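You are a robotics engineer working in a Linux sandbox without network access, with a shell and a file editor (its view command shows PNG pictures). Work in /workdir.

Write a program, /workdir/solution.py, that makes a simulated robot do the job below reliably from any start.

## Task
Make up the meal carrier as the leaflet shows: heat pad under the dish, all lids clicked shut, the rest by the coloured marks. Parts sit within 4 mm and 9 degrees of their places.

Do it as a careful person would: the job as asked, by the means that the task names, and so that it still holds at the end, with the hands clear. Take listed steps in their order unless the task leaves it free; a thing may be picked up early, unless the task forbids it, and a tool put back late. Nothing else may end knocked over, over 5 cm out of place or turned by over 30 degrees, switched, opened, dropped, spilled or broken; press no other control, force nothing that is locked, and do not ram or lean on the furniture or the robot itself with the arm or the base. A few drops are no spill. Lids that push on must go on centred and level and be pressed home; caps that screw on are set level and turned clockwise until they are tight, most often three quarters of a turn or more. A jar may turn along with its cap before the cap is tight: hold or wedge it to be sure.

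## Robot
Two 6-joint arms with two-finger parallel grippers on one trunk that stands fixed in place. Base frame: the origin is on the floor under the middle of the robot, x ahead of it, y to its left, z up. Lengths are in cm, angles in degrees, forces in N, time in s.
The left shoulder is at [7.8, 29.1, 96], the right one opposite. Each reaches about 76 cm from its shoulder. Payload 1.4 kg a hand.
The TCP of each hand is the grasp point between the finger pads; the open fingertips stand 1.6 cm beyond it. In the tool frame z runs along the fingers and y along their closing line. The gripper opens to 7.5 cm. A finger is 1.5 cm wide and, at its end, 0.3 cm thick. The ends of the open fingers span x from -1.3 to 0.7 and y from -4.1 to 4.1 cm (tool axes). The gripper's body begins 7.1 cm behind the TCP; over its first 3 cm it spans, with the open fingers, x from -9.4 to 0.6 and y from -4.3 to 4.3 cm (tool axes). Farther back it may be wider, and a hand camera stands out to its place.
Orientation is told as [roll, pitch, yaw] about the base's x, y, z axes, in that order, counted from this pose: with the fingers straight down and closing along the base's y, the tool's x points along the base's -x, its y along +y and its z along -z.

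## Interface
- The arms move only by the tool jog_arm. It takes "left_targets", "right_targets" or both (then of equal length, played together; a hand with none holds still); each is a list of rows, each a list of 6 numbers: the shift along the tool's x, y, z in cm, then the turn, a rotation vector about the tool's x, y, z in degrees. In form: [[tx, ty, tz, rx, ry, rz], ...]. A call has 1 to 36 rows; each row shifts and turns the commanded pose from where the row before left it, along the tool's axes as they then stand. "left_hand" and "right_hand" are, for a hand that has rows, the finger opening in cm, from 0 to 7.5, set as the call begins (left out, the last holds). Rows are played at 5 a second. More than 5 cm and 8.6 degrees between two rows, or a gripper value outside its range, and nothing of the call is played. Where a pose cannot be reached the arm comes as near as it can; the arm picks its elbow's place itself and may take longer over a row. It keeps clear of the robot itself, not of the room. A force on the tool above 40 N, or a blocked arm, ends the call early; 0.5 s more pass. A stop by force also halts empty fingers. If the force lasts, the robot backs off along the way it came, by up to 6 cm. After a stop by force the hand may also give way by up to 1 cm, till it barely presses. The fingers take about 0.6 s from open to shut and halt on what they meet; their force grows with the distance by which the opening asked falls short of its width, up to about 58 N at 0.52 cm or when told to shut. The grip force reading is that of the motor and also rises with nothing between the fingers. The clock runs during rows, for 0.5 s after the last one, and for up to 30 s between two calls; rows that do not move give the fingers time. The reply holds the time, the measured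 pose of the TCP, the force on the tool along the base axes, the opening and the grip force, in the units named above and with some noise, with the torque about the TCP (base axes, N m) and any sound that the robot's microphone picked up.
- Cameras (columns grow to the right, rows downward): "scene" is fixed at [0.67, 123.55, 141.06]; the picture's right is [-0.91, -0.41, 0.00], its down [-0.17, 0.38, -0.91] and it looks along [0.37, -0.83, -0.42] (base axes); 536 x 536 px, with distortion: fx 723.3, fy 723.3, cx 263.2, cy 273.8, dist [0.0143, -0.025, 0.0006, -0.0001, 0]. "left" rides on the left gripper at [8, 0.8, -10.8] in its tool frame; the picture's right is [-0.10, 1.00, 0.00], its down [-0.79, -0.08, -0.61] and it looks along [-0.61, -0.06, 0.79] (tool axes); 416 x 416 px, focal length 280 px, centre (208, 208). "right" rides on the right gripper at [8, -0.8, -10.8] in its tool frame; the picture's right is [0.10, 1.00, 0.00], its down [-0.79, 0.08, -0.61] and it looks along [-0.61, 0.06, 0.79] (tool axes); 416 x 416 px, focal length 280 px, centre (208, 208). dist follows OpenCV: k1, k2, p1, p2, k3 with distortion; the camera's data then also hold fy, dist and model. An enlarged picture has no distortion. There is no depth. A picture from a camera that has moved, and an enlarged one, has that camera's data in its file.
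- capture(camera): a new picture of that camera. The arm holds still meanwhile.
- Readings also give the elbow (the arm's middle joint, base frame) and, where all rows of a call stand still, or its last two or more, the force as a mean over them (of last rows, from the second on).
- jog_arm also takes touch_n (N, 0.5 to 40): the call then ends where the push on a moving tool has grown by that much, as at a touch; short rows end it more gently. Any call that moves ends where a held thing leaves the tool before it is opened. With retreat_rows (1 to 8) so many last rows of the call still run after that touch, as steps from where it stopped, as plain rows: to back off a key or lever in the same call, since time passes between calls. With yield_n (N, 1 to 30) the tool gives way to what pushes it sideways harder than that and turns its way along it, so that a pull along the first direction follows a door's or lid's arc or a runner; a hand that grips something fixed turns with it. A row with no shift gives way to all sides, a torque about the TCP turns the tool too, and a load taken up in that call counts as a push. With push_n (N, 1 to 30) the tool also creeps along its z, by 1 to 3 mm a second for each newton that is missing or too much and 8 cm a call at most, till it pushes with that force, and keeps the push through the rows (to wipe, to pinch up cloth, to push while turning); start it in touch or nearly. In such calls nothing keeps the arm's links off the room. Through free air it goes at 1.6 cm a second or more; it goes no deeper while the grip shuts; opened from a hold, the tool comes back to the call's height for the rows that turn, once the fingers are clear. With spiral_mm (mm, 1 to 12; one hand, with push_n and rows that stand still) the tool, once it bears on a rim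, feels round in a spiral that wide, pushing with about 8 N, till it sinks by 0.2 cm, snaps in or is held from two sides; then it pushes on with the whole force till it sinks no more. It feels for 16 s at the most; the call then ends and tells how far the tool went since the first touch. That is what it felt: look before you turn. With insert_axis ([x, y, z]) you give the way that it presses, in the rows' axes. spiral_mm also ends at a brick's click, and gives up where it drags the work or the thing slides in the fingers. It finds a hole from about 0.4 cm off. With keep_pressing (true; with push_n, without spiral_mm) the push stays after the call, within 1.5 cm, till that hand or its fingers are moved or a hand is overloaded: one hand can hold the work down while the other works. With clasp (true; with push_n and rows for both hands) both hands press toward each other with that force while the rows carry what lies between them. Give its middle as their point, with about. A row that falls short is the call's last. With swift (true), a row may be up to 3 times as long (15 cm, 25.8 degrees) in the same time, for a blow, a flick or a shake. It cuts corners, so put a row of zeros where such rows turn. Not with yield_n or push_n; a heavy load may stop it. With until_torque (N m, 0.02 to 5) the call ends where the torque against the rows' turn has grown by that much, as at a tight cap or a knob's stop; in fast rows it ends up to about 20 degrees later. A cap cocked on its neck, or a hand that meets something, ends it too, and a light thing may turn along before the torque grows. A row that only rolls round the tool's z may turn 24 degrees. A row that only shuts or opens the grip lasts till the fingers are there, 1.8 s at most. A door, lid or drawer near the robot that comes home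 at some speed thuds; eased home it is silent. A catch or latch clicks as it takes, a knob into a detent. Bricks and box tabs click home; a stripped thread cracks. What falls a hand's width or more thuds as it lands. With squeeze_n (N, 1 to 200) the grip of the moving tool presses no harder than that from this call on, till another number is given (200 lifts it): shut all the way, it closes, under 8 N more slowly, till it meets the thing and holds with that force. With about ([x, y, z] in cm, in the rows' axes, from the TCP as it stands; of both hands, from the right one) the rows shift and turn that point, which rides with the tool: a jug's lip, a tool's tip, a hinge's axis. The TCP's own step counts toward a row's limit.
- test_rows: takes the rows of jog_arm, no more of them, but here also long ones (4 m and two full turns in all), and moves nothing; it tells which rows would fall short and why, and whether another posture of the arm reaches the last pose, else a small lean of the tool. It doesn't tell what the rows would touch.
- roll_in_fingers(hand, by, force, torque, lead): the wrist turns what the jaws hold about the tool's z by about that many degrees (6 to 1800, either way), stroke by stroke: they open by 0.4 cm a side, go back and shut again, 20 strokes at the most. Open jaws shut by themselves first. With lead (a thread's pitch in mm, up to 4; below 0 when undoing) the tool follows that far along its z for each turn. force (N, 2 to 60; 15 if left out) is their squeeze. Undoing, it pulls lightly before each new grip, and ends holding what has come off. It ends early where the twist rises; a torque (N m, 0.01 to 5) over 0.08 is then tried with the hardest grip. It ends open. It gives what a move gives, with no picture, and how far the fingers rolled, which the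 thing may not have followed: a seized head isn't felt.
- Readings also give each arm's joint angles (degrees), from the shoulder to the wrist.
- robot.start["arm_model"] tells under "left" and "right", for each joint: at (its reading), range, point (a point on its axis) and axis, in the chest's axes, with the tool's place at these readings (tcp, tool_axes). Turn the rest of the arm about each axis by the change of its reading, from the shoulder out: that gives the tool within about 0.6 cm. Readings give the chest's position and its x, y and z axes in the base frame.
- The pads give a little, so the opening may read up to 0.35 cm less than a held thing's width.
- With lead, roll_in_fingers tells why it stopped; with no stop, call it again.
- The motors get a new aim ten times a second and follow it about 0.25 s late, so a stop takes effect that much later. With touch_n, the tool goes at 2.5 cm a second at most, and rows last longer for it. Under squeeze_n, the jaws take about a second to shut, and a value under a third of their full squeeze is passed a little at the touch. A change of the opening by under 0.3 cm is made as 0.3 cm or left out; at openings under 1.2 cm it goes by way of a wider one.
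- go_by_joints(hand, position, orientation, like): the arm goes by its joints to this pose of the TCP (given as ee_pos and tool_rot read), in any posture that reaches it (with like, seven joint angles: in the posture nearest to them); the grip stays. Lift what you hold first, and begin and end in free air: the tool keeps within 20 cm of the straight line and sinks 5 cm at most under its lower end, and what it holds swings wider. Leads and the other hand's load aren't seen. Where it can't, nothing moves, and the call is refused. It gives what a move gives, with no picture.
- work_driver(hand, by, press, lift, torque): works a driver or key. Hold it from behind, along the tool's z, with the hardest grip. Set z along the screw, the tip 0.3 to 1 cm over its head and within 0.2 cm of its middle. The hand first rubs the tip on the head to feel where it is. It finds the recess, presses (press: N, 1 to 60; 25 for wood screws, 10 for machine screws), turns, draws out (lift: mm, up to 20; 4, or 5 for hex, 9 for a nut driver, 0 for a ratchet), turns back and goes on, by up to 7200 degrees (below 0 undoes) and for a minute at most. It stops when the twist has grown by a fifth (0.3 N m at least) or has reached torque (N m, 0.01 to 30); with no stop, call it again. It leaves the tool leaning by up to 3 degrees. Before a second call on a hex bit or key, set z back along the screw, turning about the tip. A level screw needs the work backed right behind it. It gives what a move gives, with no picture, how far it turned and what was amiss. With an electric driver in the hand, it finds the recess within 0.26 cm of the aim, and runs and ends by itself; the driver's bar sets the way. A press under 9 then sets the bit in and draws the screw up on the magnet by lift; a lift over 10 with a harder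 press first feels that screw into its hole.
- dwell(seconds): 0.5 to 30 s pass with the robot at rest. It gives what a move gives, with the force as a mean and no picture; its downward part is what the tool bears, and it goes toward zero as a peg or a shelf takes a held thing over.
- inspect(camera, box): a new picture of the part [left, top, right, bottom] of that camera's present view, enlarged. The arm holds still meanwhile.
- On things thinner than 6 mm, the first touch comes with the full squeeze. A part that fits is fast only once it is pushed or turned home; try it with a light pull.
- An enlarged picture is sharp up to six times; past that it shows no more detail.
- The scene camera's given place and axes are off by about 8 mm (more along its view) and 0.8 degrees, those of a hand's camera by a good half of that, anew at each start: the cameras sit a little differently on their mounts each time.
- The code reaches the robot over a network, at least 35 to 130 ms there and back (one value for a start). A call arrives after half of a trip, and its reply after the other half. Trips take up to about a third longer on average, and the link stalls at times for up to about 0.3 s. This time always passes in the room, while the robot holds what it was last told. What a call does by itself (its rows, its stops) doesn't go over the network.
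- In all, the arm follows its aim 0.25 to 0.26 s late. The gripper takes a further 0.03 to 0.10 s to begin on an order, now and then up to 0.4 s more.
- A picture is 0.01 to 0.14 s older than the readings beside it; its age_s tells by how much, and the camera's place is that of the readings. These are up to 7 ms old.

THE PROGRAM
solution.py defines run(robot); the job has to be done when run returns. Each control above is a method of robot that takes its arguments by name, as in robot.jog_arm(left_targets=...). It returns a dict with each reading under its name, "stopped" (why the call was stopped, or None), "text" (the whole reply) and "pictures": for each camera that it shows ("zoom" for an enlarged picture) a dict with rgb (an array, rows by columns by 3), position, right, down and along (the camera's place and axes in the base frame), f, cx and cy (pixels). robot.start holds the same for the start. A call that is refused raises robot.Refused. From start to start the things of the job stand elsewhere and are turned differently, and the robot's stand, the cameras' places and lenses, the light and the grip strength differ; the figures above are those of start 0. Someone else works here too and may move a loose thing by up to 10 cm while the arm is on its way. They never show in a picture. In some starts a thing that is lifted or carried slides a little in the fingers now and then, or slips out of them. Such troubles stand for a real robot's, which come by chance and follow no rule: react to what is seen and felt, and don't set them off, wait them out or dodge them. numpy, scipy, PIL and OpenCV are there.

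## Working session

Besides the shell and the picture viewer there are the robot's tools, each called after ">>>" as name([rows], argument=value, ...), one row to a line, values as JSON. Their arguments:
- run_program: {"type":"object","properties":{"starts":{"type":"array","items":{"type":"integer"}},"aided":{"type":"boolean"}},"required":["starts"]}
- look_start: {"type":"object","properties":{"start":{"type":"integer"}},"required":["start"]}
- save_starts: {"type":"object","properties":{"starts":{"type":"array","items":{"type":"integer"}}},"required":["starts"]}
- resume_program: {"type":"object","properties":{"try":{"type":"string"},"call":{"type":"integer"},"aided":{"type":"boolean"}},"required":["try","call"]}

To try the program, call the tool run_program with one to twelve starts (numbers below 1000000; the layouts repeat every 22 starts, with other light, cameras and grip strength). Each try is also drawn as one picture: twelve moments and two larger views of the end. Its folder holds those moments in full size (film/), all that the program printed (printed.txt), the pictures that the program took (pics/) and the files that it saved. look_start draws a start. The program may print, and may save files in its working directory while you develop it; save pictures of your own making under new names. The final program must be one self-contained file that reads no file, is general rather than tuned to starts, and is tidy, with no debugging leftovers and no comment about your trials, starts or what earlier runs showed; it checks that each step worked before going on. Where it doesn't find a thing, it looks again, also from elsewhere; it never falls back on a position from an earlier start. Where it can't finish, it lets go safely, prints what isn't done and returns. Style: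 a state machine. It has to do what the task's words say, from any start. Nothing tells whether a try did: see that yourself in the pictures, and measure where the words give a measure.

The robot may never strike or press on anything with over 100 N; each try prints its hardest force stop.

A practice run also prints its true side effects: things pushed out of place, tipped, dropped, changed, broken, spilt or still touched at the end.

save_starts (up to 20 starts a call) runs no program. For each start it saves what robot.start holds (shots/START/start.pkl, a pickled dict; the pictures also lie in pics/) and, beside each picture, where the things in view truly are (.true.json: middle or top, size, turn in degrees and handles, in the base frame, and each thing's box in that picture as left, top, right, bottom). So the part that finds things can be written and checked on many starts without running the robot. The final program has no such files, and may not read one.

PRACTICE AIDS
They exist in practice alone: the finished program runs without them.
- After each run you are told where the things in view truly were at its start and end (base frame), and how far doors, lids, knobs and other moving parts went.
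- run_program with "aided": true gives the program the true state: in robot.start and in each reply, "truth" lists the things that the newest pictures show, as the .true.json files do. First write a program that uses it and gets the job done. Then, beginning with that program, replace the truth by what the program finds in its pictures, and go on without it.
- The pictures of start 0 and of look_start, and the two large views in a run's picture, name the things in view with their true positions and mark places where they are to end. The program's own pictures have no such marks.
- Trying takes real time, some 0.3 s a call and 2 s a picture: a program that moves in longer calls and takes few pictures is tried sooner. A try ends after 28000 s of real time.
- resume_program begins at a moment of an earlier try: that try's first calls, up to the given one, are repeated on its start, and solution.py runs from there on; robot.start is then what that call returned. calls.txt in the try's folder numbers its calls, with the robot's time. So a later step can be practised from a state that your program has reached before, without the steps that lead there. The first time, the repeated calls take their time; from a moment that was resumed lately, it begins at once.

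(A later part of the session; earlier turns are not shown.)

View /workdir/pics/m1.png

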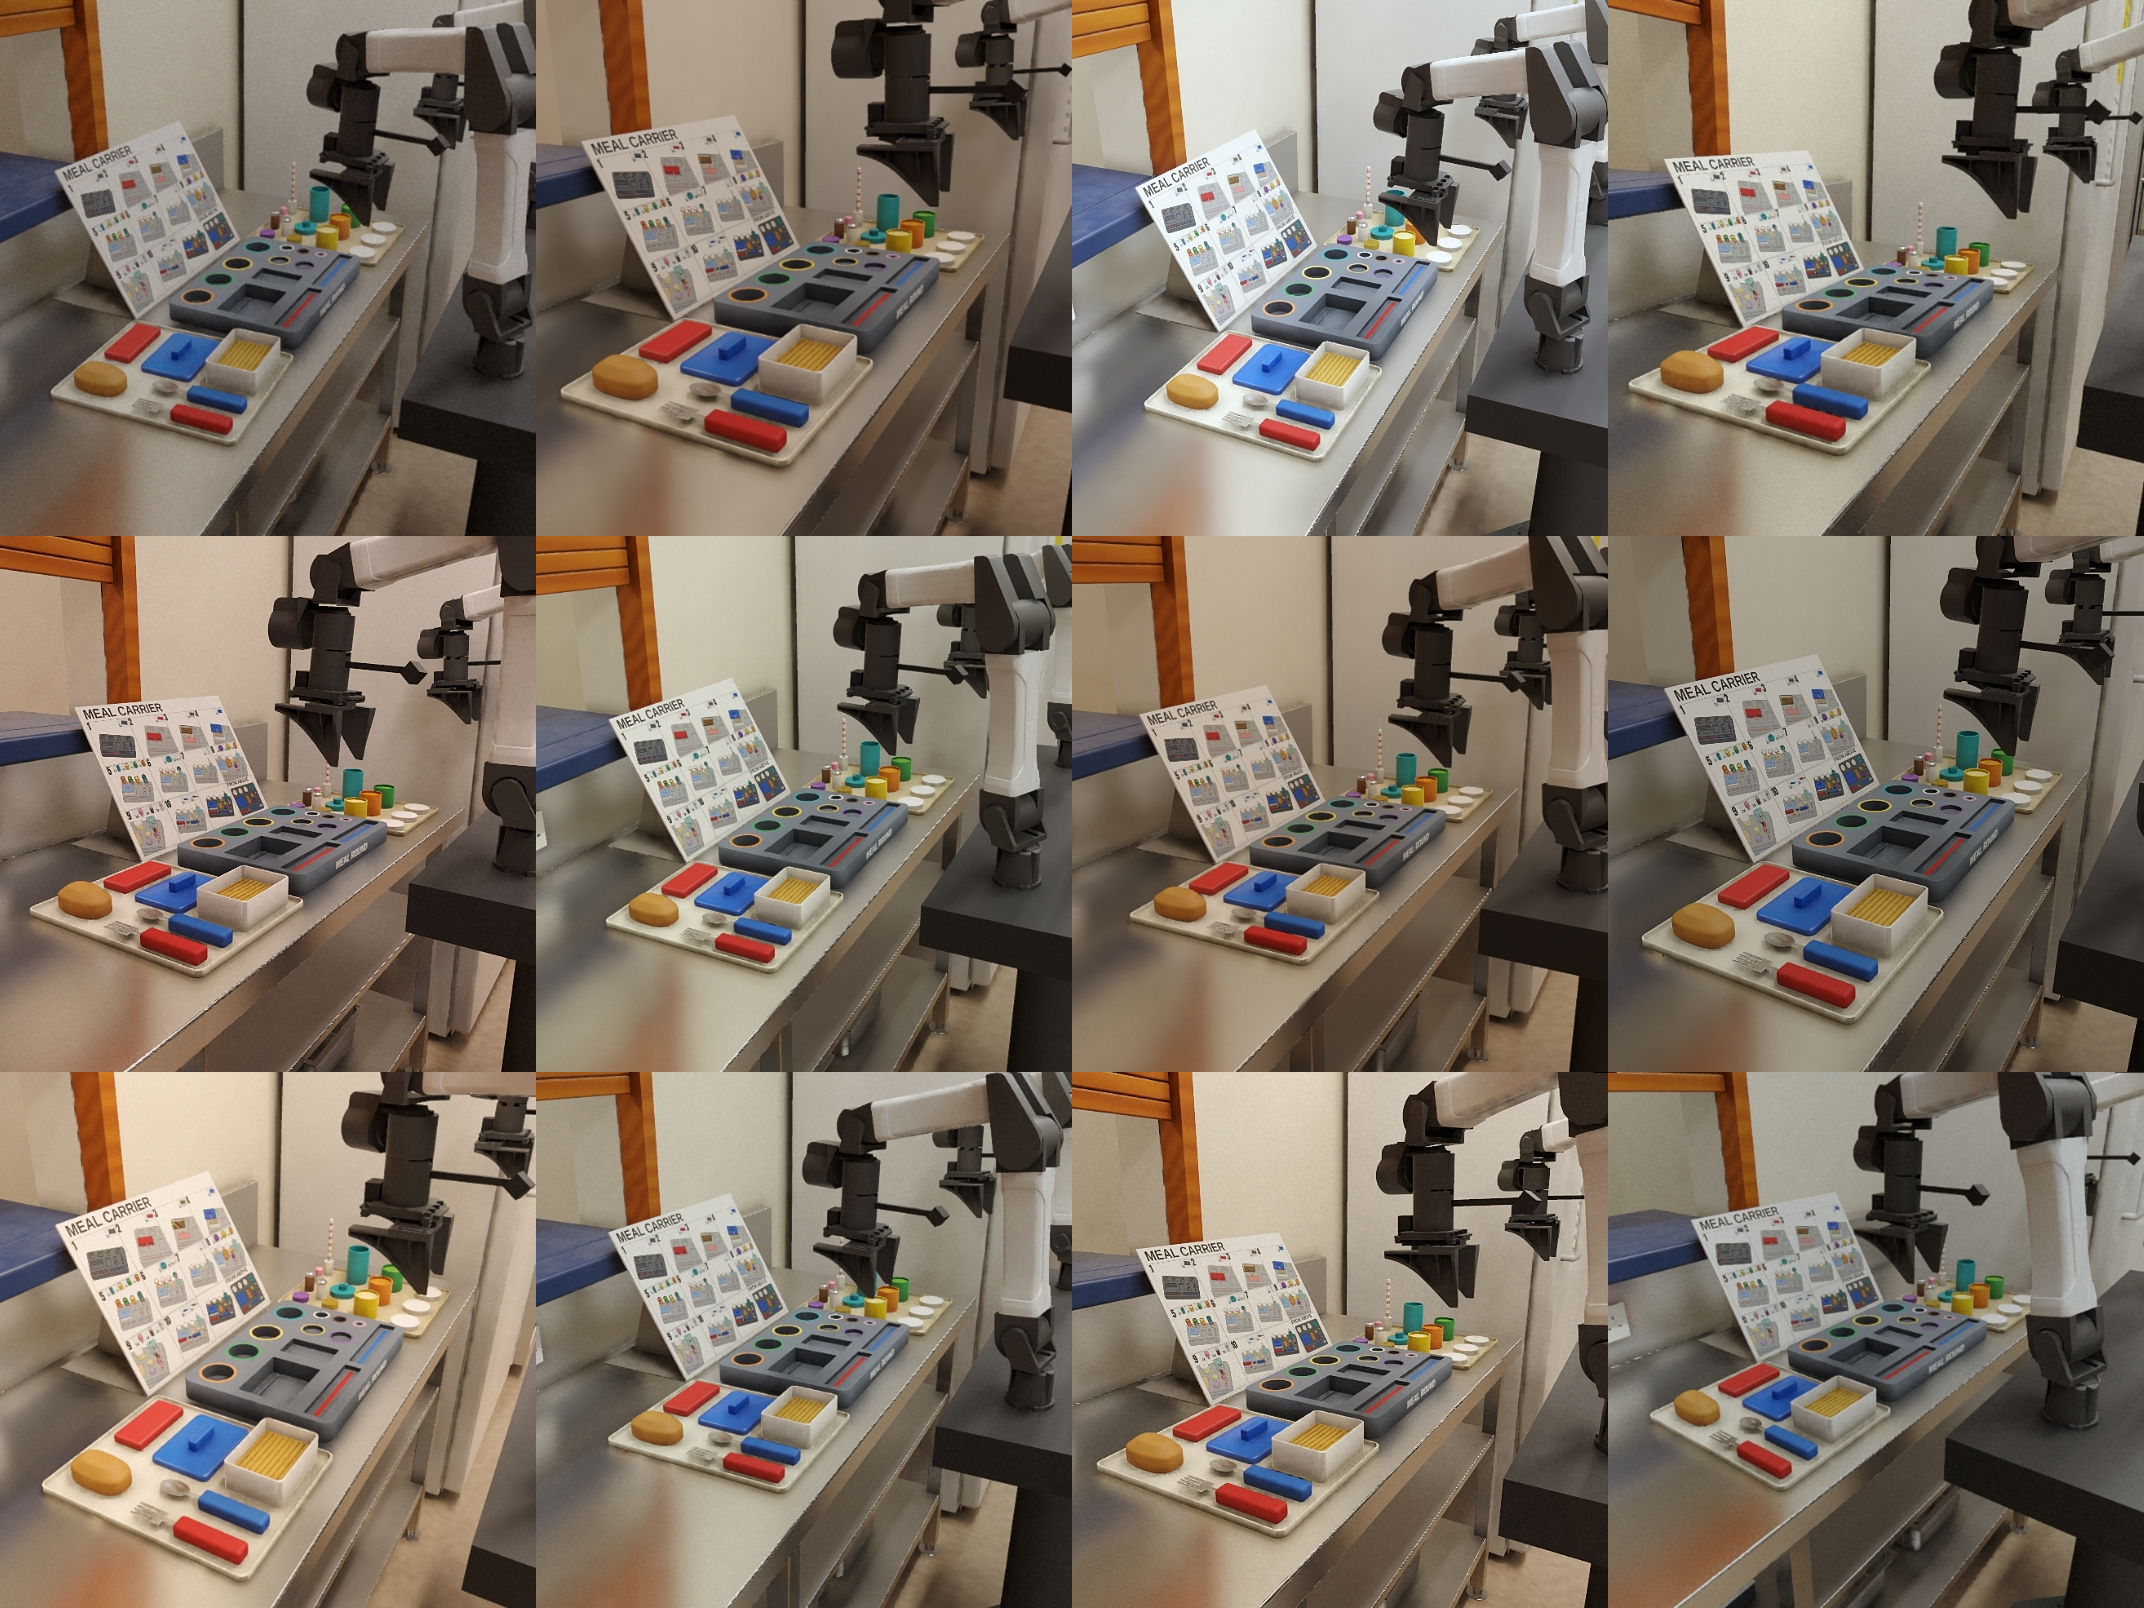

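```bash
cd /workdir; cat > tab.py <<'E'
import json,glob,pickle,numpy as np
def truth(s):
    T={}
    for c in ['scene','left','right']:
        for t in json.load(open(f'shots/{s}/pics/000_{c}.true.json'))['things']: T[t['name']]=t
    return T
if __name__=='__main__':
  names=list(truth(0))
  for n in names:
    print(n)
    for s in range(20):
        T=truth(s); t=T.get(n)
        if t is None: print('   ',s,None); continue
        c=T['meal carrier']; a=np.radians(c['yaw']+90); R=np.array([[np.cos(a),-np.sin(a)],[np.sin(a),np.cos(a)]])
        print('   ',s,t['centre'],t['size'],t['yaw'],np.round(R.T@(np.array(t['centre'][:2])-c['centre'][:2]),1)) if (n in('meal carrier','heat pad','dinner dish','soup pot') or s<6) else None
  print(set(n for s in range(20) for n in truth(s)))
  for s in range(20):
    st=pickle.load(open(f'shots/{s}/start.pkl','rb'))
    print(s,st['left_ee_pos'],st['left_tool_rot'],st['right_ee_pos'],st['right_tool_rot'],st['chest position'],st['pictures']['scene']['position'],st['pictures']['left']['f'],st['pictures']['right']['f'],st['pictures']['scene']['rgb'].shape, st['pictures']['left']['rgb'].shape, [k for k in st['pictures']['left']])
E
python3 tab.py; python3 -c "
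import cv2,scipy,numpy,PIL;print(cv2.__version__,scipy.__version__,numpy.__version__,PIL.__version__)
import importlib
for m in ['matplotlib','mujoco','sklearn','torch','numba','skimage']:
    try: importlib.import_module(m); print(m,'ok')
    except Exception as e: print(m,'no')"
```

```text
meal carrier
    0 [51.8, 5.4, 77.8] [36.0, 26.0, 3.6] -91.0 [0. 0.]
    1 [48.2, 16.0, 77.8] [36.0, 26.0, 3.6] -91.0 [0. 0.]
    2 [48.2, 8.9, 77.8] [36.0, 26.0, 3.6] -91.0 [0. 0.]
    3 [51.8, 5.4, 77.8] [36.0, 26.0, 3.6] -91.0 [0. 0.]
    4 [48.2, 16.0, 77.8] [36.0, 26.0, 3.6] -91.0 [0. 0.]
    5 [48.2, 8.9, 77.8] [36.0, 26.0, 3.6] -91.0 [0. 0.]
    6 [51.8, 5.4, 77.8] [36.0, 26.0, 3.6] -91.0 [0. 0.]
    7 [48.2, 8.9, 77.8] [36.0, 26.0, 3.6] -91.0 [0. 0.]
    8 [51.8, 5.4, 77.8] [36.0, 26.0, 3.6] -91.0 [0. 0.]
    9 [48.2, 8.9, 77.8] [36.0, 26.0, 3.6] -91.0 [0. 0.]
    10 [51.8, 5.4, 77.8] [36.0, 26.0, 3.6] -91.0 [0. 0.]
    11 [48.2, 8.9, 77.8] [36.0, 26.0, 3.6] -91.0 [0. 0.]
    12 [51.8, 5.4, 77.8] [36.0, 26.0, 3.6] -91.0 [0. 0.]
    13 [48.2, 8.9, 77.8] [36.0, 26.0, 3.6] -91.0 [0. 0.]
    14 [51.8, 5.4, 77.8] [36.0, 26.0, 3.6] -91.0 [0. 0.]
    15 [48.2, 8.9, 77.8] [36.0, 26.0, 3.6] -91.0 [0. 0.]
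    16 [51.8, 5.4, 77.8] [36.0, 26.0, 3.6] -91.0 [0. 0.]
    17 [48.2, 8.9, 77.8] [36.0, 26.0, 3.6] -91.0 [0. 0.]
    18 [51.8, 5.4, 77.8] [36.0, 26.0, 3.6] -91.0 [0. 0.]
    19 [51.8, 5.4, 77.8] [36.0, 26.0, 3.6] -91.0 [0. 0.]
heat pad
    0 [64.5, 34.6, 77.2] [10.8, 5.0, 1.6] -88.0 [12.2 29.4]
    1 [60.3, 43.7, 77.2] [10.8, 5.0, 1.6] -91.0 [11.6 27.9]
    2 [60.3, 36.6, 77.2] [10.8, 5.0, 1.6] -91.0 [11.6 27.9]
    3 [63.8, 33.1, 77.2] [10.8, 5.0, 1.6] -91.0 [11.5 27.9]
    4 [60.3, 43.7, 77.2] [10.8, 5.0, 1.6] -91.0 [11.6 27.9]
    5 [60.3, 36.6, 77.2] [10.8, 5.0, 1.6] -91.0 [11.6 27.9]
    6 [63.8, 33.1, 77.2] [10.8, 5.0, 1.6] -91.0 [11.5 27.9]
    7 [60.3, 36.6, 77.2] [10.8, 5.0, 1.6] -91.0 [11.6 27.9]
    8 [63.8, 33.1, 77.2] [10.8, 5.0, 1.6] -91.0 [11.5 27.9]
    9 [60.3, 36.6, 77.2] [10.8, 5.0, 1.6] -91.0 [11.6 27.9]
    10 [63.8, 33.1, 77.2] [10.8, 5.0, 1.6] -91.0 [11.5 27.9]
    11 [60.3, 36.6, 77.2] [10.8, 5.0, 1.6] -91.0 [11.6 27.9]
    12 [63.8, 33.1, 77.2] [10.8, 5.0, 1.6] -91.0 [11.5 27.9]
    13 [60.3, 36.6, 77.2] [10.8, 5.0, 1.6] -91.0 [11.6 27.9]
    14 [63.8, 33.1, 77.2] [10.8, 5.0, 1.6] -91.0 [11.5 27.9]
    15 [60.3, 36.6, 77.2] [10.8, 5.0, 1.6] -91.0 [11.6 27.9]
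    16 [63.8, 33.1, 77.2] [10.8, 5.0, 1.6] -91.0 [11.5 27.9]
    17 [60.3, 36.6, 77.2] [10.8, 5.0, 1.6] -91.0 [11.6 27.9]
    18 [63.8, 33.1, 77.2] [10.8, 5.0, 1.6] -91.0 [11.5 27.9]
    19 [63.8, 33.1, 77.2] [10.8, 5.0, 1.6] -91.0 [11.5 27.9]
dinner dish
    0 [43.8, 33.9, 78.7] [11.5, 8.5, 4.6] -88.0 [-8.5 28.4]
    1 [39.6, 44.1, 78.7] [11.5, 8.5, 4.6] -91.0 [-9.1 27.9]
    2 [39.6, 37.1, 78.7] [11.5, 8.5, 4.6] -91.0 [-9.1 28. ]
    3 [43.1, 33.5, 78.7] [11.5, 8.5, 4.6] -91.0 [-9.2 27.9]
    4 [39.6, 44.1, 78.7] [11.5, 8.5, 4.6] -91.0 [-9.1 27.9]
    5 [39.6, 37.0, 78.7] [11.5, 8.5, 4.6] -91.0 [-9.1 27.9]
    6 [43.1, 33.5, 78.7] [11.5, 8.5, 4.6] -91.0 [-9.2 27.9]
    7 [39.6, 37.0, 78.7] [11.5, 8.5, 4.6] -91.0 [-9.1 27.9]
    8 [43.1, 33.5, 78.7] [11.5, 8.5, 4.6] -91.0 [-9.2 27.9]
    9 [39.6, 37.0, 78.7] [11.5, 8.5, 4.6] -91.0 [-9.1 27.9]
    10 [43.1, 33.5, 78.7] [11.5, 8.5, 4.6] -91.0 [-9.2 27.9]
    11 [39.6, 37.1, 78.7] [11.5, 8.5, 4.6] -91.0 [-9.1 28. ]
    12 [43.1, 33.5, 78.7] [11.5, 8.5, 4.6] -91.0 [-9.2 27.9]
    13 [39.6, 37.1, 78.7] [11.5, 8.5, 4.6] -91.0 [-9.1 28. ]
    14 [43.1, 33.5, 78.7] [11.5, 8.5, 4.6] -91.0 [-9.2 27.9]
    15 [39.6, 37.1, 78.7] [11.5, 8.5, 4.6] -91.0 [-9.1 28. ]
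    16 [43.1, 33.5, 78.7] [11.5, 8.5, 4.6] -91.0 [-9.2 27.9]
    17 [39.6, 37.0, 78.7] [11.5, 8.5, 4.6] -91.0 [-9.1 27.9]
    18 [43.1, 33.5, 78.7] [11.5, 8.5, 4.6] -91.0 [-9.2 27.9]
    19 [43.1, 33.5, 78.7] [11.5, 8.5, 4.6] -91.0 [-9.2 27.9]
finger roll
    0 [62.3, 46.9, 78.4] [5.0, 8.5, 4.0] -88.0 [ 9.8 41.7]
    1 [58.7, 56.1, 78.4] [5.0, 8.5, 4.0] -91.0 [ 9.8 40.3]
    2 [58.7, 49.0, 78.4] [5.0, 8.5, 4.0] -91.0 [ 9.8 40.3]
    3 [62.3, 45.5, 78.4] [5.0, 8.5, 4.0] -91.0 [ 9.8 40.3]
    4 [58.7, 56.1, 78.4] [5.0, 8.5, 4.0] -91.0 [ 9.8 40.3]
    5 [58.7, 49.0, 78.4] [5.0, 8.5, 4.0] -91.0 [ 9.8 40.3]
easy grip fork
    0 [46.7, 48.7, 77.4] [15.6, 2.4, 2.0] 2.0 [-5.9 43.2]
    1 [43.3, 58.8, 77.4] [15.6, 2.4, 2.0] -1.0 [-5.6 42.7]
    2 [43.2, 51.7, 77.4] [15.6, 2.4, 2.0] -1.0 [-5.7 42.7]
    3 [46.8, 48.2, 77.4] [15.6, 2.4, 2.0] -1.0 [-5.7 42.7]
    4 [43.2, 58.8, 77.4] [15.6, 2.4, 2.0] -1.0 [-5.7 42.7]
    5 [43.3, 51.7, 77.4] [15.6, 2.4, 2.0] -1.0 [-5.6 42.7]
easy grip spoon
    0 [46.9, 43.5, 77.4] [15.6, 2.6, 2.0] 2.0 [-5.6 38. ]
    1 [43.2, 53.6, 77.4] [15.6, 2.6, 2.0] -1.0 [-5.7 37.5]
    2 [43.2, 46.5, 77.4] [15.6, 2.6, 2.0] -1.0 [-5.7 37.5]
    3 [46.7, 43.0, 77.4] [15.6, 2.6, 2.0] -1.0 [-5.8 37.5]
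    4 [43.2, 53.6, 77.4] [15.6, 2.6, 2.0] -1.0 [-5.7 37.5]
    5 [43.2, 46.5, 77.4] [15.6, 2.6, 2.0] -1.0 [-5.7 37.5]
soup pot
    0 [48.9, -27.6, 78.9] [5.0, 5.0, 5.0] -91.0 [ -2.3 -33. ]
    1 [45.4, -17.0, 78.9] [5.0, 5.0, 5.0] -91.0 [ -2.2 -33. ]
    2 [45.4, -24.1, 78.9] [5.0, 5.0, 5.0] -91.0 [ -2.2 -33. ]
    3 [48.9, -27.6, 78.9] [5.0, 5.0, 5.0] -91.0 [ -2.3 -33. ]
    4 [45.4, -17.0, 78.9] [5.0, 5.0, 5.0] -91.0 [ -2.2 -33. ]
    5 [45.4, -24.1, 78.9] [5.0, 5.0, 5.0] -91.0 [ -2.2 -33. ]
    6 [48.9, -27.6, 78.9] [5.0, 5.0, 5.0] -91.0 [ -2.3 -33. ]
    7 [45.4, -24.1, 78.9] [5.0, 5.0, 5.0] -91.0 [ -2.2 -33. ]
    8 [48.9, -27.6, 78.9] [5.0, 5.0, 5.0] -91.0 [ -2.3 -33. ]
    9 [45.4, -24.1, 78.9] [5.0, 5.0, 5.0] -91.0 [ -2.2 -33. ]
    10 [48.9, -27.6, 78.9] [5.0, 5.0, 5.0] -91.0 [ -2.3 -33. ]
    11 [45.4, -24.1, 78.9] [5.0, 5.0, 5.0] -91.0 [ -2.2 -33. ]
    12 [48.9, -27.6, 78.9] [5.0, 5.0, 5.0] -91.0 [ -2.3 -33. ]
    13 [45.4, -24.1, 78.9] [5.0, 5.0, 5.0] -91.0 [ -2.2 -33. ]
    14 [48.9, -27.6, 78.9] [5.0, 5.0, 5.0] -91.0 [ -2.3 -33. ]
    15 [45.4, -24.1, 78.9] [5.0, 5.0, 5.0] -91.0 [ -2.2 -33. ]
    16 [48.9, -27.6, 78.9] [5.0, 5.0, 5.0] -91.0 [ -2.3 -33. ]
    17 [45.4, -24.1, 78.9] [5.0, 5.0, 5.0] -91.0 [ -2.2 -33. ]
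    18 [48.9, -27.6, 78.9] [5.0, 5.0, 5.0] -91.0 [ -2.3 -33. ]
    19 [48.9, -27.6, 78.9] [5.0, 5.0, 5.0] -91.0 [ -2.3 -33. ]
pea pot
    0 [48.8, -35.9, 78.9] [5.0, 5.0, 5.0] -91.0 [ -2.3 -41.3]
    1 [45.3, -25.3, 78.9] [5.0, 5.0, 5.0] -91.0 [ -2.2 -41.3]
    2 [45.3, -32.4, 78.9] [5.0, 5.0, 5.0] -91.0 [ -2.2 -41.3]
    3 [48.8, -35.9, 78.9] [5.0, 5.0, 5.0] -91.0 [ -2.3 -41.3]
    4 [45.3, -25.3, 78.9] [5.0, 5.0, 5.0] -91.0 [ -2.2 -41.3]
    5 [45.3, -32.4, 78.9] [5.0, 5.0, 5.0] -91.0 [ -2.2 -41.3]
custard pot
    0 [49.0, -19.3, 78.9] [5.0, 5.0, 5.0] -91.0 [ -2.4 -24.7]
    1 [45.5, -8.7, 78.9] [5.0, 5.0, 5.0] -91.0 [ -2.3 -24.7]
    2 [45.5, -15.8, 78.9] [5.0, 5.0, 5.0] -91.0 [ -2.3 -24.7]
    3 [49.0, -19.3, 78.9] [5.0, 5.0, 5.0] -91.0 [ -2.4 -24.7]
    4 [45.5, -8.7, 78.9] [5.0, 5.0, 5.0] -91.0 [ -2.3 -24.7]
    5 [45.5, -15.8, 78.9] [5.0, 5.0, 5.0] -91.0 [ -2.3 -24.7]
feeding cup
    0 [57.1, -36.0, 80.4] [5.0, 5.0, 8.0] -91.0 [  6.  -41.3]
    1 [53.6, -25.4, 80.4] [5.0, 5.0, 8.0] -91.0 [  6.1 -41.3]
    2 [53.6, -32.5, 80.4] [5.0, 5.0, 8.0] -91.0 [  6.1 -41.3]
    3 [57.1, -36.0, 80.4] [5.0, 5.0, 8.0] -91.0 [  6.  -41.3]
    4 [53.6, -25.4, 80.4] [5.0, 5.0, 8.0] -91.0 [  6.1 -41.3]
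    5 [53.6, -32.5, 80.4] [5.0, 5.0, 8.0] -91.0 [  6.1 -41.3]
drinking straw
    0 [64.5, -36.8, 83.1] [0.8, 0.8, 13.5] -91.0 [ 13.4 -42. ]
    1 [61.0, -26.2, 83.1] [0.8, 0.8, 13.5] -91.0 [ 13.5 -42. ]
    2 [61.0, -33.2, 83.1] [0.8, 0.8, 13.5] -91.0 [ 13.5 -41.9]
    3 [64.5, -36.8, 83.1] [0.8, 0.8, 13.5] -91.0 [ 13.4 -42. ]
    4 [61.0, -26.2, 83.1] [0.8, 0.8, 13.5] -91.0 [ 13.5 -42. ]
    5 [61.0, -33.3, 83.1] [0.8, 0.8, 13.5] -91.0 [ 13.5 -42. ]
butter portion
    0 [56.5, -18.7, 77.3] [3.6, 3.6, 1.9] -91.0 [  5.1 -24. ]
    1 [53.0, -8.1, 77.3] [3.6, 3.6, 1.9] -91.0 [  5.2 -24. ]
    2 [53.0, -15.2, 77.3] [3.6, 3.6, 1.9] -91.0 [  5.2 -24. ]
    3 [56.5, -18.7, 77.3] [3.6, 3.6, 1.9] -91.0 [  5.1 -24. ]
    4 [53.0, -8.1, 77.3] [3.6, 3.6, 1.9] -91.0 [  5.2 -24. ]
    5 [53.0, -15.2, 77.3] [3.6, 3.6, 1.9] -91.0 [  5.2 -24. ]
jam portion
    0 [63.3, -18.8, 77.3] [3.6, 3.6, 1.9] -91.0 [ 11.9 -24. ]
    1 [59.8, -8.2, 77.3] [3.6, 3.6, 1.9] -91.0 [ 12. -24.]
    2 [59.8, -15.2, 77.3] [3.6, 3.6, 1.9] -91.0 [ 12.  -23.9]
    3 [63.3, -18.8, 77.3] [3.6, 3.6, 1.9] -91.0 [ 11.9 -24. ]
    4 [59.8, -8.2, 77.3] [3.6, 3.6, 1.9] -91.0 [ 12. -24.]
    5 [59.8, -15.3, 77.3] [3.6, 3.6, 1.9] -91.0 [ 12. -24.]
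little salt pot
    0 [60.4, -23.0, 78.6] [2.2, 2.2, 4.5] -91.0 [  9.1 -28.2]
    1 [56.9, -12.3, 78.6] [2.2, 2.2, 4.5] -91.0 [  9.2 -28.1]
    2 [56.9, -19.4, 78.6] [2.2, 2.2, 4.5] -91.0 [  9.2 -28.1]
    3 [60.4, -23.0, 78.6] [2.2, 2.2, 4.5] -91.0 [  9.1 -28.2]
    4 [56.9, -12.3, 78.6] [2.2, 2.2, 4.5] -91.0 [  9.2 -28.1]
    5 [56.9, -19.4, 78.6] [2.2, 2.2, 4.5] -91.0 [  9.2 -28.1]
little pepper pot
    0 [64.6, -26.0, 78.6] [2.2, 2.2, 4.5] -91.0 [ 13.3 -31.2]
    1 [61.0, -15.4, 78.6] [2.2, 2.2, 4.5] -91.0 [ 13.3 -31.2]
    2 [61.0, -22.4, 78.6] [2.2, 2.2, 4.5] -91.0 [ 13.3 -31.1]
    3 [64.6, -26.0, 78.6] [2.2, 2.2, 4.5] -91.0 [ 13.3 -31.2]
    4 [61.0, -15.4, 78.6] [2.2, 2.2, 4.5] -91.0 [ 13.3 -31.2]
    5 [61.0, -22.5, 78.6] [2.2, 2.2, 4.5] -91.0 [ 13.3 -31.2]
diet peg
    0 [64.6, -31.3, 78.3] [1.8, 1.8, 3.4] -91.0 [ 13.4 -36.5]
    1 [61.1, -20.7, 78.3] [1.8, 1.8, 3.4] -91.0 [ 13.5 -36.5]
    2 [61.1, -27.7, 78.3] [1.8, 1.8, 3.4] -91.0 [ 13.5 -36.4]
    3 [64.6, -31.3, 78.3] [1.8, 1.8, 3.4] -91.0 [ 13.4 -36.5]
    4 [61.1, -20.7, 78.3] [1.8, 1.8, 3.4] -91.0 [ 13.5 -36.5]
    5 [61.1, -27.8, 78.3] [1.8, 1.8, 3.4] -91.0 [ 13.5 -36.5]
{'finger roll', 'pea pot', 'soup pot', 'custard pot', 'heat pad', 'jam portion', 'butter portion', 'dinner dish', 'drinking straw', 'feeding cup', 'little salt pot', 'little pepper pot', 'diet peg', 'easy grip spoon', 'meal carrier', 'easy grip fork'}
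0 [29.21, 16.14, 101.09] [-1.1, 0.0, -0.5] [27.45, -44.52, 98.25] [0.5, 0.4, -0.6] [0.0, -0.02, 96.01] [  0.67 123.55 141.06] 279.6 279.6 (536, 536, 3) (416, 416, 3) ['position', 'right', 'down', 'along', 'f', 'cx', 'cy', 'age_s', 'rgb']
1 [29.25, 26.74, 98.48] [-0.2, -0.6, -0.3] [29.56, -39.77, 98.18] [0.7, 1.9, -0.8] [0.01, -0.01, 96.0] [  8.03 110.51 117.14] 279.6 279.6 (536, 536, 3) (416, 416, 3) ['position', 'right', 'down', 'along', 'f', 'cx', 'cy', 'age_s', 'rgb']
2 [28.63, 17.01, 98.53] [-1.2, -0.2, -0.8] [28.07, -43.34, 98.27] [-0.7, 1.6, -0.8] [0.01, -0.0, 96.0] [ -1.13 127.21 146.19] 279.6 279.6 (536, 536, 3) (416, 416, 3) ['position', 'right', 'down', 'along', 'f', 'cx', 'cy', 'age_s', 'rgb']
3 [29.08, 17.01, 98.51] [0.6, -0.9, -0.6] [27.01, -44.65, 98.24] [0.1, 1.3, -0.9] [0.0, -0.01, 96.0] [ 11.49  96.67 110.04] 279.6 279.6 (536, 536, 3) (416, 416, 3) ['position', 'right', 'down', 'along', 'f', 'cx', 'cy', 'age_s', 'rgb']
4 [30.88, 30.05, 98.41] [0.0, -0.6, -1.3] [29.67, -39.9, 98.11] [0.5, 1.9, -0.9] [-0.01, -0.01, 96.0] [ -2.33 106.92 111.25] 279.6 279.6 (536, 536, 3) (416, 416, 3) ['position', 'right', 'down', 'along', 'f', 'cx', 'cy', 'age_s', 'rgb']
5 [28.8, 17.66, 101.34] [0.9, -1.0, -0.8] [27.93, -43.09, 98.13] [-0.2, 1.8, -0.8] [0.01, -0.02, 95.99] [ -7.73 128.43 135.31] 279.6 279.6 (536, 536, 3) (416, 416, 3) ['position', 'right', 'down', 'along', 'f', 'cx', 'cy', 'age_s', 'rgb']
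6 [29.44, 15.47, 98.69] [-1.5, -0.1, -0.6] [26.95, -44.95, 98.33] [-0.2, 1.8, -1.0] [0.01, -0.01, 95.99] [ -5.07 125.69 125.45] 279.6 279.6 (536, 536, 3) (416, 416, 3) ['position', 'right', 'down', 'along', 'f', 'cx', 'cy', 'age_s', 'rgb']
7 [29.5, 16.63, 98.59] [0.8, -1.3, -0.3] [28.11, -43.25, 98.09] [-0.4, 1.4, -0.8] [0.01, 0.0, 95.98] [  7.36  99.73 121.46] 279.6 279.6 (536, 536, 3) (416, 416, 3) ['position', 'right', 'down', 'along', 'f', 'cx', 'cy', 'age_s', 'rgb']
8 [29.56, 16.11, 102.3] [0.6, -1.1, -1.0] [27.2, -44.9, 102.34] [-0.7, 0.9, -0.9] [0.0, 0.01, 95.99] [ 13.75  92.19 130.93] 279.6 279.6 (536, 536, 3) (416, 416, 3) ['position', 'right', 'down', 'along', 'f', 'cx', 'cy', 'age_s', 'rgb']
9 [31.9, 23.67, 98.48] [0.1, -0.6, -0.2] [28.25, -43.16, 98.24] [0.7, 1.5, -0.8] [-0.02, -0.0, 95.99] [ -2.54 130.57 134.15] 279.6 279.6 (536, 536, 3) (416, 416, 3) ['position', 'right', 'down', 'along', 'f', 'cx', 'cy', 'age_s', 'rgb']
10 [29.37, 15.67, 98.55] [-1.2, -0.4, -0.6] [27.39, -45.0, 98.2] [0.2, 0.9, -0.9] [-0.01, 0.01, 96.0] [  6.3   94.48 113.46] 279.6 279.6 (536, 536, 3) (416, 416, 3) ['position', 'right', 'down', 'along', 'f', 'cx', 'cy', 'age_s', 'rgb']
11 [33.69, 20.63, 98.54] [-1.1, -0.7, -0.7] [28.14, -43.07, 98.1] [0.1, 1.4, -0.7] [0.01, 0.0, 95.99] [ -9.68  91.09 122.23] 279.6 279.6 (536, 536, 3) (416, 416, 3) ['position', 'right', 'down', 'along', 'f', 'cx', 'cy', 'age_s', 'rgb']
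12 [24.93, 11.0, 102.75] [-1.1, -0.3, -0.7] [26.97, -44.82, 98.15] [-0.5, 1.5, -0.7] [0.0, -0.02, 96.0] [ -9.93  86.47 108.91] 279.6 279.6 (536, 536, 3) (416, 416, 3) ['position', 'right', 'down', 'along', 'f', 'cx', 'cy', 'age_s', 'rgb']
13 [29.17, 16.01, 98.52] [-1.0, -0.1, -0.7] [28.2, -42.8, 98.42] [0.9, 0.9, -0.9] [-0.01, -0.0, 96.0] [ -4.44  97.29 110.15] 279.6 279.6 (536, 536, 3) (416, 416, 3) ['position', 'right', 'down', 'along', 'f', 'cx', 'cy', 'age_s', 'rgb']
14 [33.74, 20.4, 98.56] [-1.2, -0.4, -0.3] [27.38, -44.6, 100.37] [0.5, 0.6, -0.6] [-0.02, -0.01, 96.01] [ -2.5  127.36 121.  ] 279.6 279.6 (536, 536, 3) (416, 416, 3) ['position', 'right', 'down', 'along', 'f', 'cx', 'cy', 'age_s', 'rgb']
15 [28.92, 16.65, 98.61] [-1.3, -0.6, -0.5] [27.99, -43.12, 98.08] [-0.2, 1.8, -0.9] [0.02, -0.01, 95.99] [  3.87 131.4  137.45] 279.6 279.6 (536, 536, 3) (416, 416, 3) ['position', 'right', 'down', 'along', 'f', 'cx', 'cy', 'age_s', 'rgb']
16 [29.07, 16.87, 98.62] [0.0, -1.1, -0.6] [27.26, -45.0, 98.28] [0.1, 1.3, -0.7] [0.01, 0.0, 95.99] [ 20.28  95.87 124.94] 279.6 279.6 (536, 536, 3) (416, 416, 3) ['position', 'right', 'down', 'along', 'f', 'cx', 'cy', 'age_s', 'rgb']
17 [33.2, 21.58, 98.48] [-0.2, -0.4, -0.3] [28.25, -43.34, 98.08] [-0.5, 1.2, -0.8] [-0.0, -0.0, 96.0] [-5.0000e-02  1.3213e+02  1.3298e+02] 279.6 279.6 (536, 536, 3) (416, 416, 3) ['position', 'right', 'down', 'along', 'f', 'cx', 'cy', 'age_s', 'rgb']
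18 [30.9, 11.92, 98.79] [-1.3, -0.3, -0.8] [27.03, -44.83, 98.24] [-0.5, 1.3, -0.6] [0.01, -0.01, 96.02] [  4.08 126.12 133.26] 279.6 279.6 (536, 536, 3) (416, 416, 3) ['position', 'right', 'down', 'along', 'f', 'cx', 'cy', 'age_s', 'rgb']
19 [30.91, 12.73, 98.68] [-0.9, -0.3, -0.3] [27.13, -44.83, 98.15] [-0.4, 1.1, -0.6] [-0.01, -0.0, 96.0] [ 14.78  96.76 116.1 ] 279.6 279.6 (536, 536, 3) (416, 416, 3) ['position', 'right', 'down', 'along', 'f', 'cx', 'cy', 'age_s', 'rgb']
4.12.0 1.16.1 2.3.5 12.3.0
matplotlib no
mujoco ok
sklearn no
torch no
numba no
skimage no
```

```bash
cd /workdir; cat > solution.py <<'E'
import numpy as np, json, os, sys
from scipy.spatial.transform import Rotation as Rot
R0=np.diag([-1.,1,-1])
def rpy2R(r): return Rot.from_euler('xyz',r,degrees=True).as_matrix()@R0
class Arm:
    def __init__(s,robot,h):
        s.r=robot;s.h=h;s.p=np.array(robot.start[h+'_ee_pos']);s.R=rpy2R(robot.start[h+'_tool_rot'])
    def go(s,p,rpy,**k):
        p=np.array(p,float);R=rpy2R(rpy)
        rv=Rot.from_matrix(s.R.T@R).as_rotvec(degrees=True)
        n=int(max(1,np.ceil(np.linalg.norm(p-s.p)/4),np.ceil(np.linalg.norm(rv)/8)))
        rows=[];Rc=s.R.copy()
        for i in range(n):
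            rows.append(list(Rc.T@(p-s.p)/n)+list(rv/n)); Rc=Rc@Rot.from_rotvec(rv/n,degrees=True).as_matrix()
        rows+= [[0]*6]*2
        o=s.r.jog_arm(**{s.h+'_targets':[[float(x) for x in r] for r in rows]},**k)
        s.p=p;s.R=R
        print('go',p,rpy,'->',o[s.h+'_ee_pos'],o[s.h+'_tool_rot'],o['stopped'],o[s.h+'_joint angles'],list(o['pictures']))
        return o
def run(robot):
    print(os.getcwd(), [m for m in dir(robot) if not m.startswith('_')])
    print(robot.start.keys())
    print(robot.start.get('truth'))
    o=robot.inspect(camera='scene',box=[40,110,250,320]); print(o['text'],o.keys(),{k:v for k,v in o['pictures']['zoom'].items() if k!='rgb'},o['pictures']['zoom']['rgb'].shape)
    L=Arm(robot,'left');Rr=Arm(robot,'right')
    o=L.go([48,5,106],[0,-10,0]); print(o['text'])
    robot.capture(camera='left')
    for b in ([130,130,260,260],[200,130,330,260],[130,200,260,330],[200,200,330,330]):
        robot.inspect(camera='left',box=b)
    o=L.go([50,8,100],[0,20,0])
    robot.capture(camera='left')
    o=L.go([50,40,100],[0,20,0])
    robot.capture(camera='left')
    o=Rr.go([50,-28,100],[0,20,0])
    o=robot.capture(camera='right')
    print(o.get('truth'))
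E
```

```text
(no output)
```

>>> run_program(starts=[0], aided=true)

```text
start 0: the program ran to its end; ended at 6 s after 13 calls; force stops 0; side effects: none; picture: runs/002_start0/film.png
truly, at the start (base frame, cm): meal carrier middle [51.8, 5.4, 77.8], turned -91.0 degrees; heat pad middle [64.5, 34.6, 77.2], turned -88.0 degrees; dinner dish middle [43.8, 33.9, 78.7], turned -88.0 degrees; finger roll middle [62.3, 46.9, 78.4], turned -88.0 degrees; easy grip fork middle [46.7, 48.7, 77.4], turned 2.0 degrees; easy grip spoon middle [46.9, 43.5, 77.4], turned 2.0 degrees; soup pot middle [48.9, -27.6, 78.9], turned -91.0 degrees; pea pot middle [48.8, -35.9, 78.9], turned -91.0 degrees; custard pot middle [49.0, -19.3, 78.9], turned -91.0 degrees; feeding cup middle [57.1, -36.0, 80.4], turned -91.0 degrees; drinking straw middle [64.5, -36.8, 83.1], turned -91.0 degrees; butter portion middle [56.5, -18.7, 77.3], turned -91.0 degrees; jam portion middle [63.3, -18.8, 77.3], turned -91.0 degrees; little salt pot middle [60.4, -23.0, 78.6], turned -91.0 degrees; little pepper pot middle [64.6, -26.0, 78.6], turned -91.0 degrees; diet peg middle [64.6, -31.3, 78.3], turned -91.0 degrees
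truly, at the end (base frame, cm): meal carrier middle [51.8, 5.4, 77.8], turned -91.0 degrees; heat pad middle [64.5, 34.6, 77.2], turned -88.0 degrees; dinner dish middle [43.8, 33.9, 78.7], turned -88.0 degrees; finger roll middle [62.3, 46.9, 78.4], turned -88.0 degrees; easy grip fork middle [46.7, 48.7, 77.4], turned 2.0 degrees; easy grip spoon middle [46.9, 43.5, 77.4], turned 2.0 degrees; soup pot middle [48.9, -27.6, 78.9], turned -91.0 degrees; pea pot middle [48.8, -35.9, 78.9], turned -91.0 degrees; custard pot middle [49.0, -19.3, 78.9], turned -91.0 degrees; feeding cup middle [57.1, -36.0, 80.4], turned -91.0 degrees; drinking straw middle [64.5, -36.8, 83.1], turned -91.0 degrees; butter portion middle [56.5, -18.7, 77.3], turned -91.0 degrees; little pepper pot middle [64.6, -26.0, 78.6], turned -91.0 degrees; diet peg middle [64.6, -31.3, 78.3], turned -91.0 degrees; dish lid middle [55.1, 34.3, 77.8], turned -88.0 degrees; snap lid middle [40.7, -19.2, 77.0], turned -91.0 degrees
0] -> [35.36, 12.44, 102.58] [-1.9, -3.7, -0.7] None [27.5, 22.1, 0.0, 67.1, 86.7, 89.9, 26.7] []
go [ 50.  40. 100.] [0, 20, 0] -> [35.2, 44.64, 101.76] [0.2, -3.1, 0.5] None [-24.1, 19.4, 0.0, 72.7, 85.0, 89.0, -23.5] []
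go [ 50. -28. 100.] [0, 20, 0] -> [35.61, -38.43, 98.81] [0.9, 5.4, 0.2] None [-13.7, 22.6, 0.0, 76.7, 86.1, 90.4, -13.8] []
[{'name': 'meal carrier', 'centre': [51.8, 5.4, 77.8], 'size': [36.0, 26.0, 3.6], 'yaw': -91.0, 'tilt': 0, 'foot_top_z': [76.0, 79.6]}, {'name': 'heat pad', 'centre': [64.5, 34.6, 77.2], 'size': [10.8, 5.0, 1.6], 'yaw': -88.0, 'tilt': 0, 'foot_top_z': [76.4, 78.0]}, {'name': 'dinner dish', 'centre': [43.8, 33.9, 78.7], 'size': [11.5, 8.5, 4.6], 'yaw': -88.0, 'tilt': 0, 'foot_top_z': [76.4, 81.0]}, {'name': 'finger roll', 'centre': [62.3, 46.9, 78.4], 'size': [5.0, 8.5, 4.0], 'yaw': -88.0, 'tilt': 0, 'foot_top_z': [76.4, 80.4]}, {'name': 'easy grip fork', 'centre': [46.7, 48.7, 77.4], 'size': [15.6, 2.4, 2.0], 'yaw': 2.0, 'tilt': 0, 'foot_top_z': [76.4, 78.4]}, {'name': 'easy grip spoon', 'centre': [46.9, 43.5, 77.4], 'size': [15.6, 2.6, 2.0], 'yaw': 2.0, 'tilt': 0, 'foot_top_z': [76.4, 78.4]}, {'name': 'soup pot', 'centre': [48.9, -27.6, 78.9], 'size': [5.0, 5.0, 5.0], 'yaw': -91.0, 'tilt': 0, 'foot_top_z': [76.4, 81.4]}, {'name': 'pea pot', 'centre': [48.8, -35.9, 78.9], 'size': [5.0, 5.0, 5.0], 'yaw': -91.0, 'tilt': 0, 'foot_top_z': [76.4, 81.4]}, {'name': 'custard pot', 'centre': [49.0, -19.3, 78.9], 'size': [5.0, 5.0, 5.0], 'yaw': -91.0, 'tilt': 0, 'foot_top_z': [76.4, 81.4]}, {'name': 'feeding cup', 'centre': [57.1, -36.0, 80.4], 'size': [5.0, 5.0, 8.0], 'yaw': -91.0, 'tilt': 0, 'foot_top_z': [76.4, 84.4]}, {'name': 'drinking straw', 'centre': [64.5, -36.8, 83.1], 'size': [0.8, 0.8, 13.5], 'yaw': -91.0, 'tilt': 0, 'foot_top_z': [76.4, 89.9]}, {'name': 'butter portion', 'centre': [56.5, -18.7, 77.3], 'size': [3.6, 3.6, 1.9], 'yaw': -91.0, 'tilt': 0, 'foot_top_z': [76.4, 78.3]}, {'name': 'jam portion', 'centre': [63.3, -18.8, 77.3], 'size': [3.6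, 3.6, 1.9], 'yaw': -91.0, 'tilt': 0, 'foot_top_z': [76.4, 78.3]}, {'name': 'little salt pot', 'centre': [60.4, -23.0, 78.6], 'size': [2.2, 2.2, 4.5], 'yaw': -91.0, 'tilt': 0, 'foot_top_z': [76.4, 80.9]}, {'name': 'little pepper pot', 'centre': [64.6, -26.0, 78.6], 'size': [2.2, 2.2, 4.5], 'yaw': -91.0, 'tilt': 0, 'foot_top_z': [76.4, 80.9]}, {'name': 'diet peg', 'centre': [64.6, -31.3, 78.3], 'size': [1.8, 1.8, 3.4], 'yaw': -91.0, 'tilt': 0, 'foot_top_z': [76.6, 80.0]}]
```

```bash
cd /workdir; ls -R runs/002_start0; cut -c1-700 runs/002_start0/printed.txt; cat runs/002_start0/calls.txt | cut -c1-200
```

```text
runs/002_start0:
calls.txt
film
film.png
pics
printed.txt
solution.py

runs/002_start0/film:
00_0s.png
01_0s.png
02_0s.png
03_6s.png
04_6s.png
05_6s.png
06_6s.png
07_6s.png
08_6s.png
09_6s.png
10_6s.png
11_6s.png

runs/002_start0/pics:
000_left.json
000_left.png
000_right.json
000_right.png
000_scene.json
000_scene.png
001_zoom.json
001_zoom.png
003_left.json
003_left.png
004_zoom.json
004_zoom.png
005_zoom.json
005_zoom.png
006_zoom.json
006_zoom.png
007_zoom.json
007_zoom.png
009_left.json
009_left.png
011_left.json
011_left.png
014_right.json
014_right.png
/workdir/runs/002_start0 ['Refused', 'start']
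dict_keys(['stopped', 'text', 'time_s', 'left_ee_pos', 'left_tool_rot', 'left_ft_force', 'left_torque', 'left_grip_width', 'left_finger_force', 'left_joint angles', 'left_elbow', 'right_ee_pos', 'right_tool_rot', 'right_ft_force', 'right_torque', 'right_grip_width', 'right_finger_force', 'right_joint angles', 'right_elbow', 'chest position', 'chest axes', 'truth', 'pictures', 'arm_model'])
[{'name': 'meal carrier', 'centre': [51.8, 5.4, 77.8], 'size': [36.0, 26.0, 3.6], 'yaw': -91.0, 'tilt': 0, 'foot_top_z': [76.0, 79.6]}, {'name': 'heat pad', 'centre': [64.5, 34.6, 77.2], 'size': [10.8, 5.0, 1.6], 'yaw': -88.0, 'tilt': 0, 'foot_top_z': [76.4, 78.0]}, {'name': 'dinner dish', 'centre': [43.8, 33.9, 78.7], 'size': [11.5, 8.5, 4.6], 'yaw': -88.0, 'tilt': 0, 'foot_top_z': [76.4, 81.0]}, {'name': 'finger roll', 'centre': [62.3, 46.9, 78.4], 'size': [5.0, 8.5, 4.0], 'yaw': -88.0, 'tilt': 0, 'foot_top_z': [76.4, 80.4]}, {'name': 'easy grip fork', 'centre': [46.7, 48.7, 77.4], 'size': [15.6, 2.4, 2.0], 'yaw': 2.0, 'tilt': 0, 'foot_top_z': [76.4, 78.4]}, {'name': 'easy grip spoon', 'ce
2.55 times; it has an f, cx and cy of its own dict_keys(['stopped', 'text', '2.55 times; it has an f, cx and cy of its own', 'truth', 'pictures']) {'position': array([  0.67, 123.55, 141.06]), 'right': array([-0.9113, -0.4117,  0.    ]), 'down': array([-0.1732,  0.3834, -0.9072]), 'along': array([ 0.3735, -0.8267, -0.4207]), 'f': 1846.2, 'cx': 569.3, 'cy': 417.9, 'age_s': 0.035} (536, 536, 3)
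go [ 48.   5. 106.] [0, -10, 0] -> [35.4, 12.35, 102.67] [-2.2, -4.2, -0.8] None [27.6, 21.7, 0.0, 67.3, 86.3, 89.9, 26.7] []
time_s: 1.2
left_ee_pos: [35.4, 12.35, 102.67]
left_tool_rot: [-2.2, -4.2, -0.8]
left_ft_force: [-9.6, 5.1, -6.4]
left_torque: [-0.16, -0.04, -0.08]
left_grip_width: 7.5
left_finger_force: 0.1
left_joint angles: [27.6, 21.7, 0.0, 67.3, 86.3, 89.9, 26.7]
left_elbow: [16.4, 24.51, 120.49]
left hand out of reach, approached as far as the arm can: row 3 (row 3: joint 4 at its end (1 is at the shoulder); short by 3.7 cm and 1.0 degrees)
right_ee_pos: [27.45, -44.52, 98.25]
right_tool_rot: [0.5, 0.4, -0.6]
right_ft_force: [0.1, -0.8, 0.1]
right_torque: [0.01, -0.03, 0.03]
right_grip_width: 7.5
right_finger_force: 0.0
right_joint angles: [-29.6, 5.8, 0.0, 98.0, 76.8, 89.7, -29.0]
right_elbow: [10.11, -32.31, 122.3]
left joints allow a turn about the tool's z of: [150.0, -90.0]
chest position: [0.0, -0.02, 96.01]
chest axes: [[1.0, 0.0, 0.0], [0.0, 1.0, 0.0], [0.0, 0.0, 1.0]]
go [ 50.   8. 100.] [0, 20, 0] -> [35.36, 12.44, 102.58] [-1.9, -3.7, -0.7] None [27.5, 22.1, 0.0, 67.1, 86.7, 89.9, 26.7] []
go [ 50.  40. 100.] [0, 20, 0] -> [35.2, 44.64, 101.76] [0.2, -3.1, 0.5] None [-24.1, 19.4, 0.0, 72.7, 85.0, 89.0, -23.5] []
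go [ 50. -28. 100.] [0, 20, 0] -> [35.61, -38.43, 98.81] [0.9, 5.4, 0.2] None [-13.7, 22.6, 0.0, 76.7, 86.1, 90.4, -13.8] []
[{'name': 'meal carrier', 'centre': [51.8, 5.4, 77.8], 'size': [36.0, 26.0, 3.6], 'yaw': -91.0, 'tilt': 0, 'foot_top_z': [76.0, 79.6]}, {'name': 'heat pad', 'centre': [64.5, 34.6, 77.2], 'size': [10.8, 5.0, 1.6], 'yaw': -88.0, 'tilt': 0, 'foot_top_z': [76.4, 78.0]}, {'name': 'dinner dish', 'centre': [43.8, 33.9, 78.7], 'size': [11.5, 8.5, 4.6], 'yaw': -88.0, 'tilt': 0, 'foot_top_z': [76.4, 81.0]}, {'name': 'finger roll', 'centre': [62.3, 46.9, 78.4], 'size': [5.0, 8.5, 4.0], 'yaw': -88.0, 'tilt': 0, 'foot_top_z': [76.4, 80.4]}, {'name': 'easy grip fork', 'centre': [46.7, 48.7, 77.4], 'size': [15.6, 2.4, 2.0], 'yaw': 2.0, 'tilt': 0, 'foot_top_z': [76.4, 78.4]}, {'name': 'easy grip spoon', 'ce
1 0.0 s inspect
2 1.2 s jog_arm
3 1.2 s capture
4 1.3 s inspect
5 1.4 s inspect
6 1.4 s inspect
7 1.5 s inspect
8 2.2 s jog_arm
9 2.2 s capture
10 4.8 s jog_arm
11 4.9 s capture
12 6.2 s jog_arm
13 6.3 s capture
```

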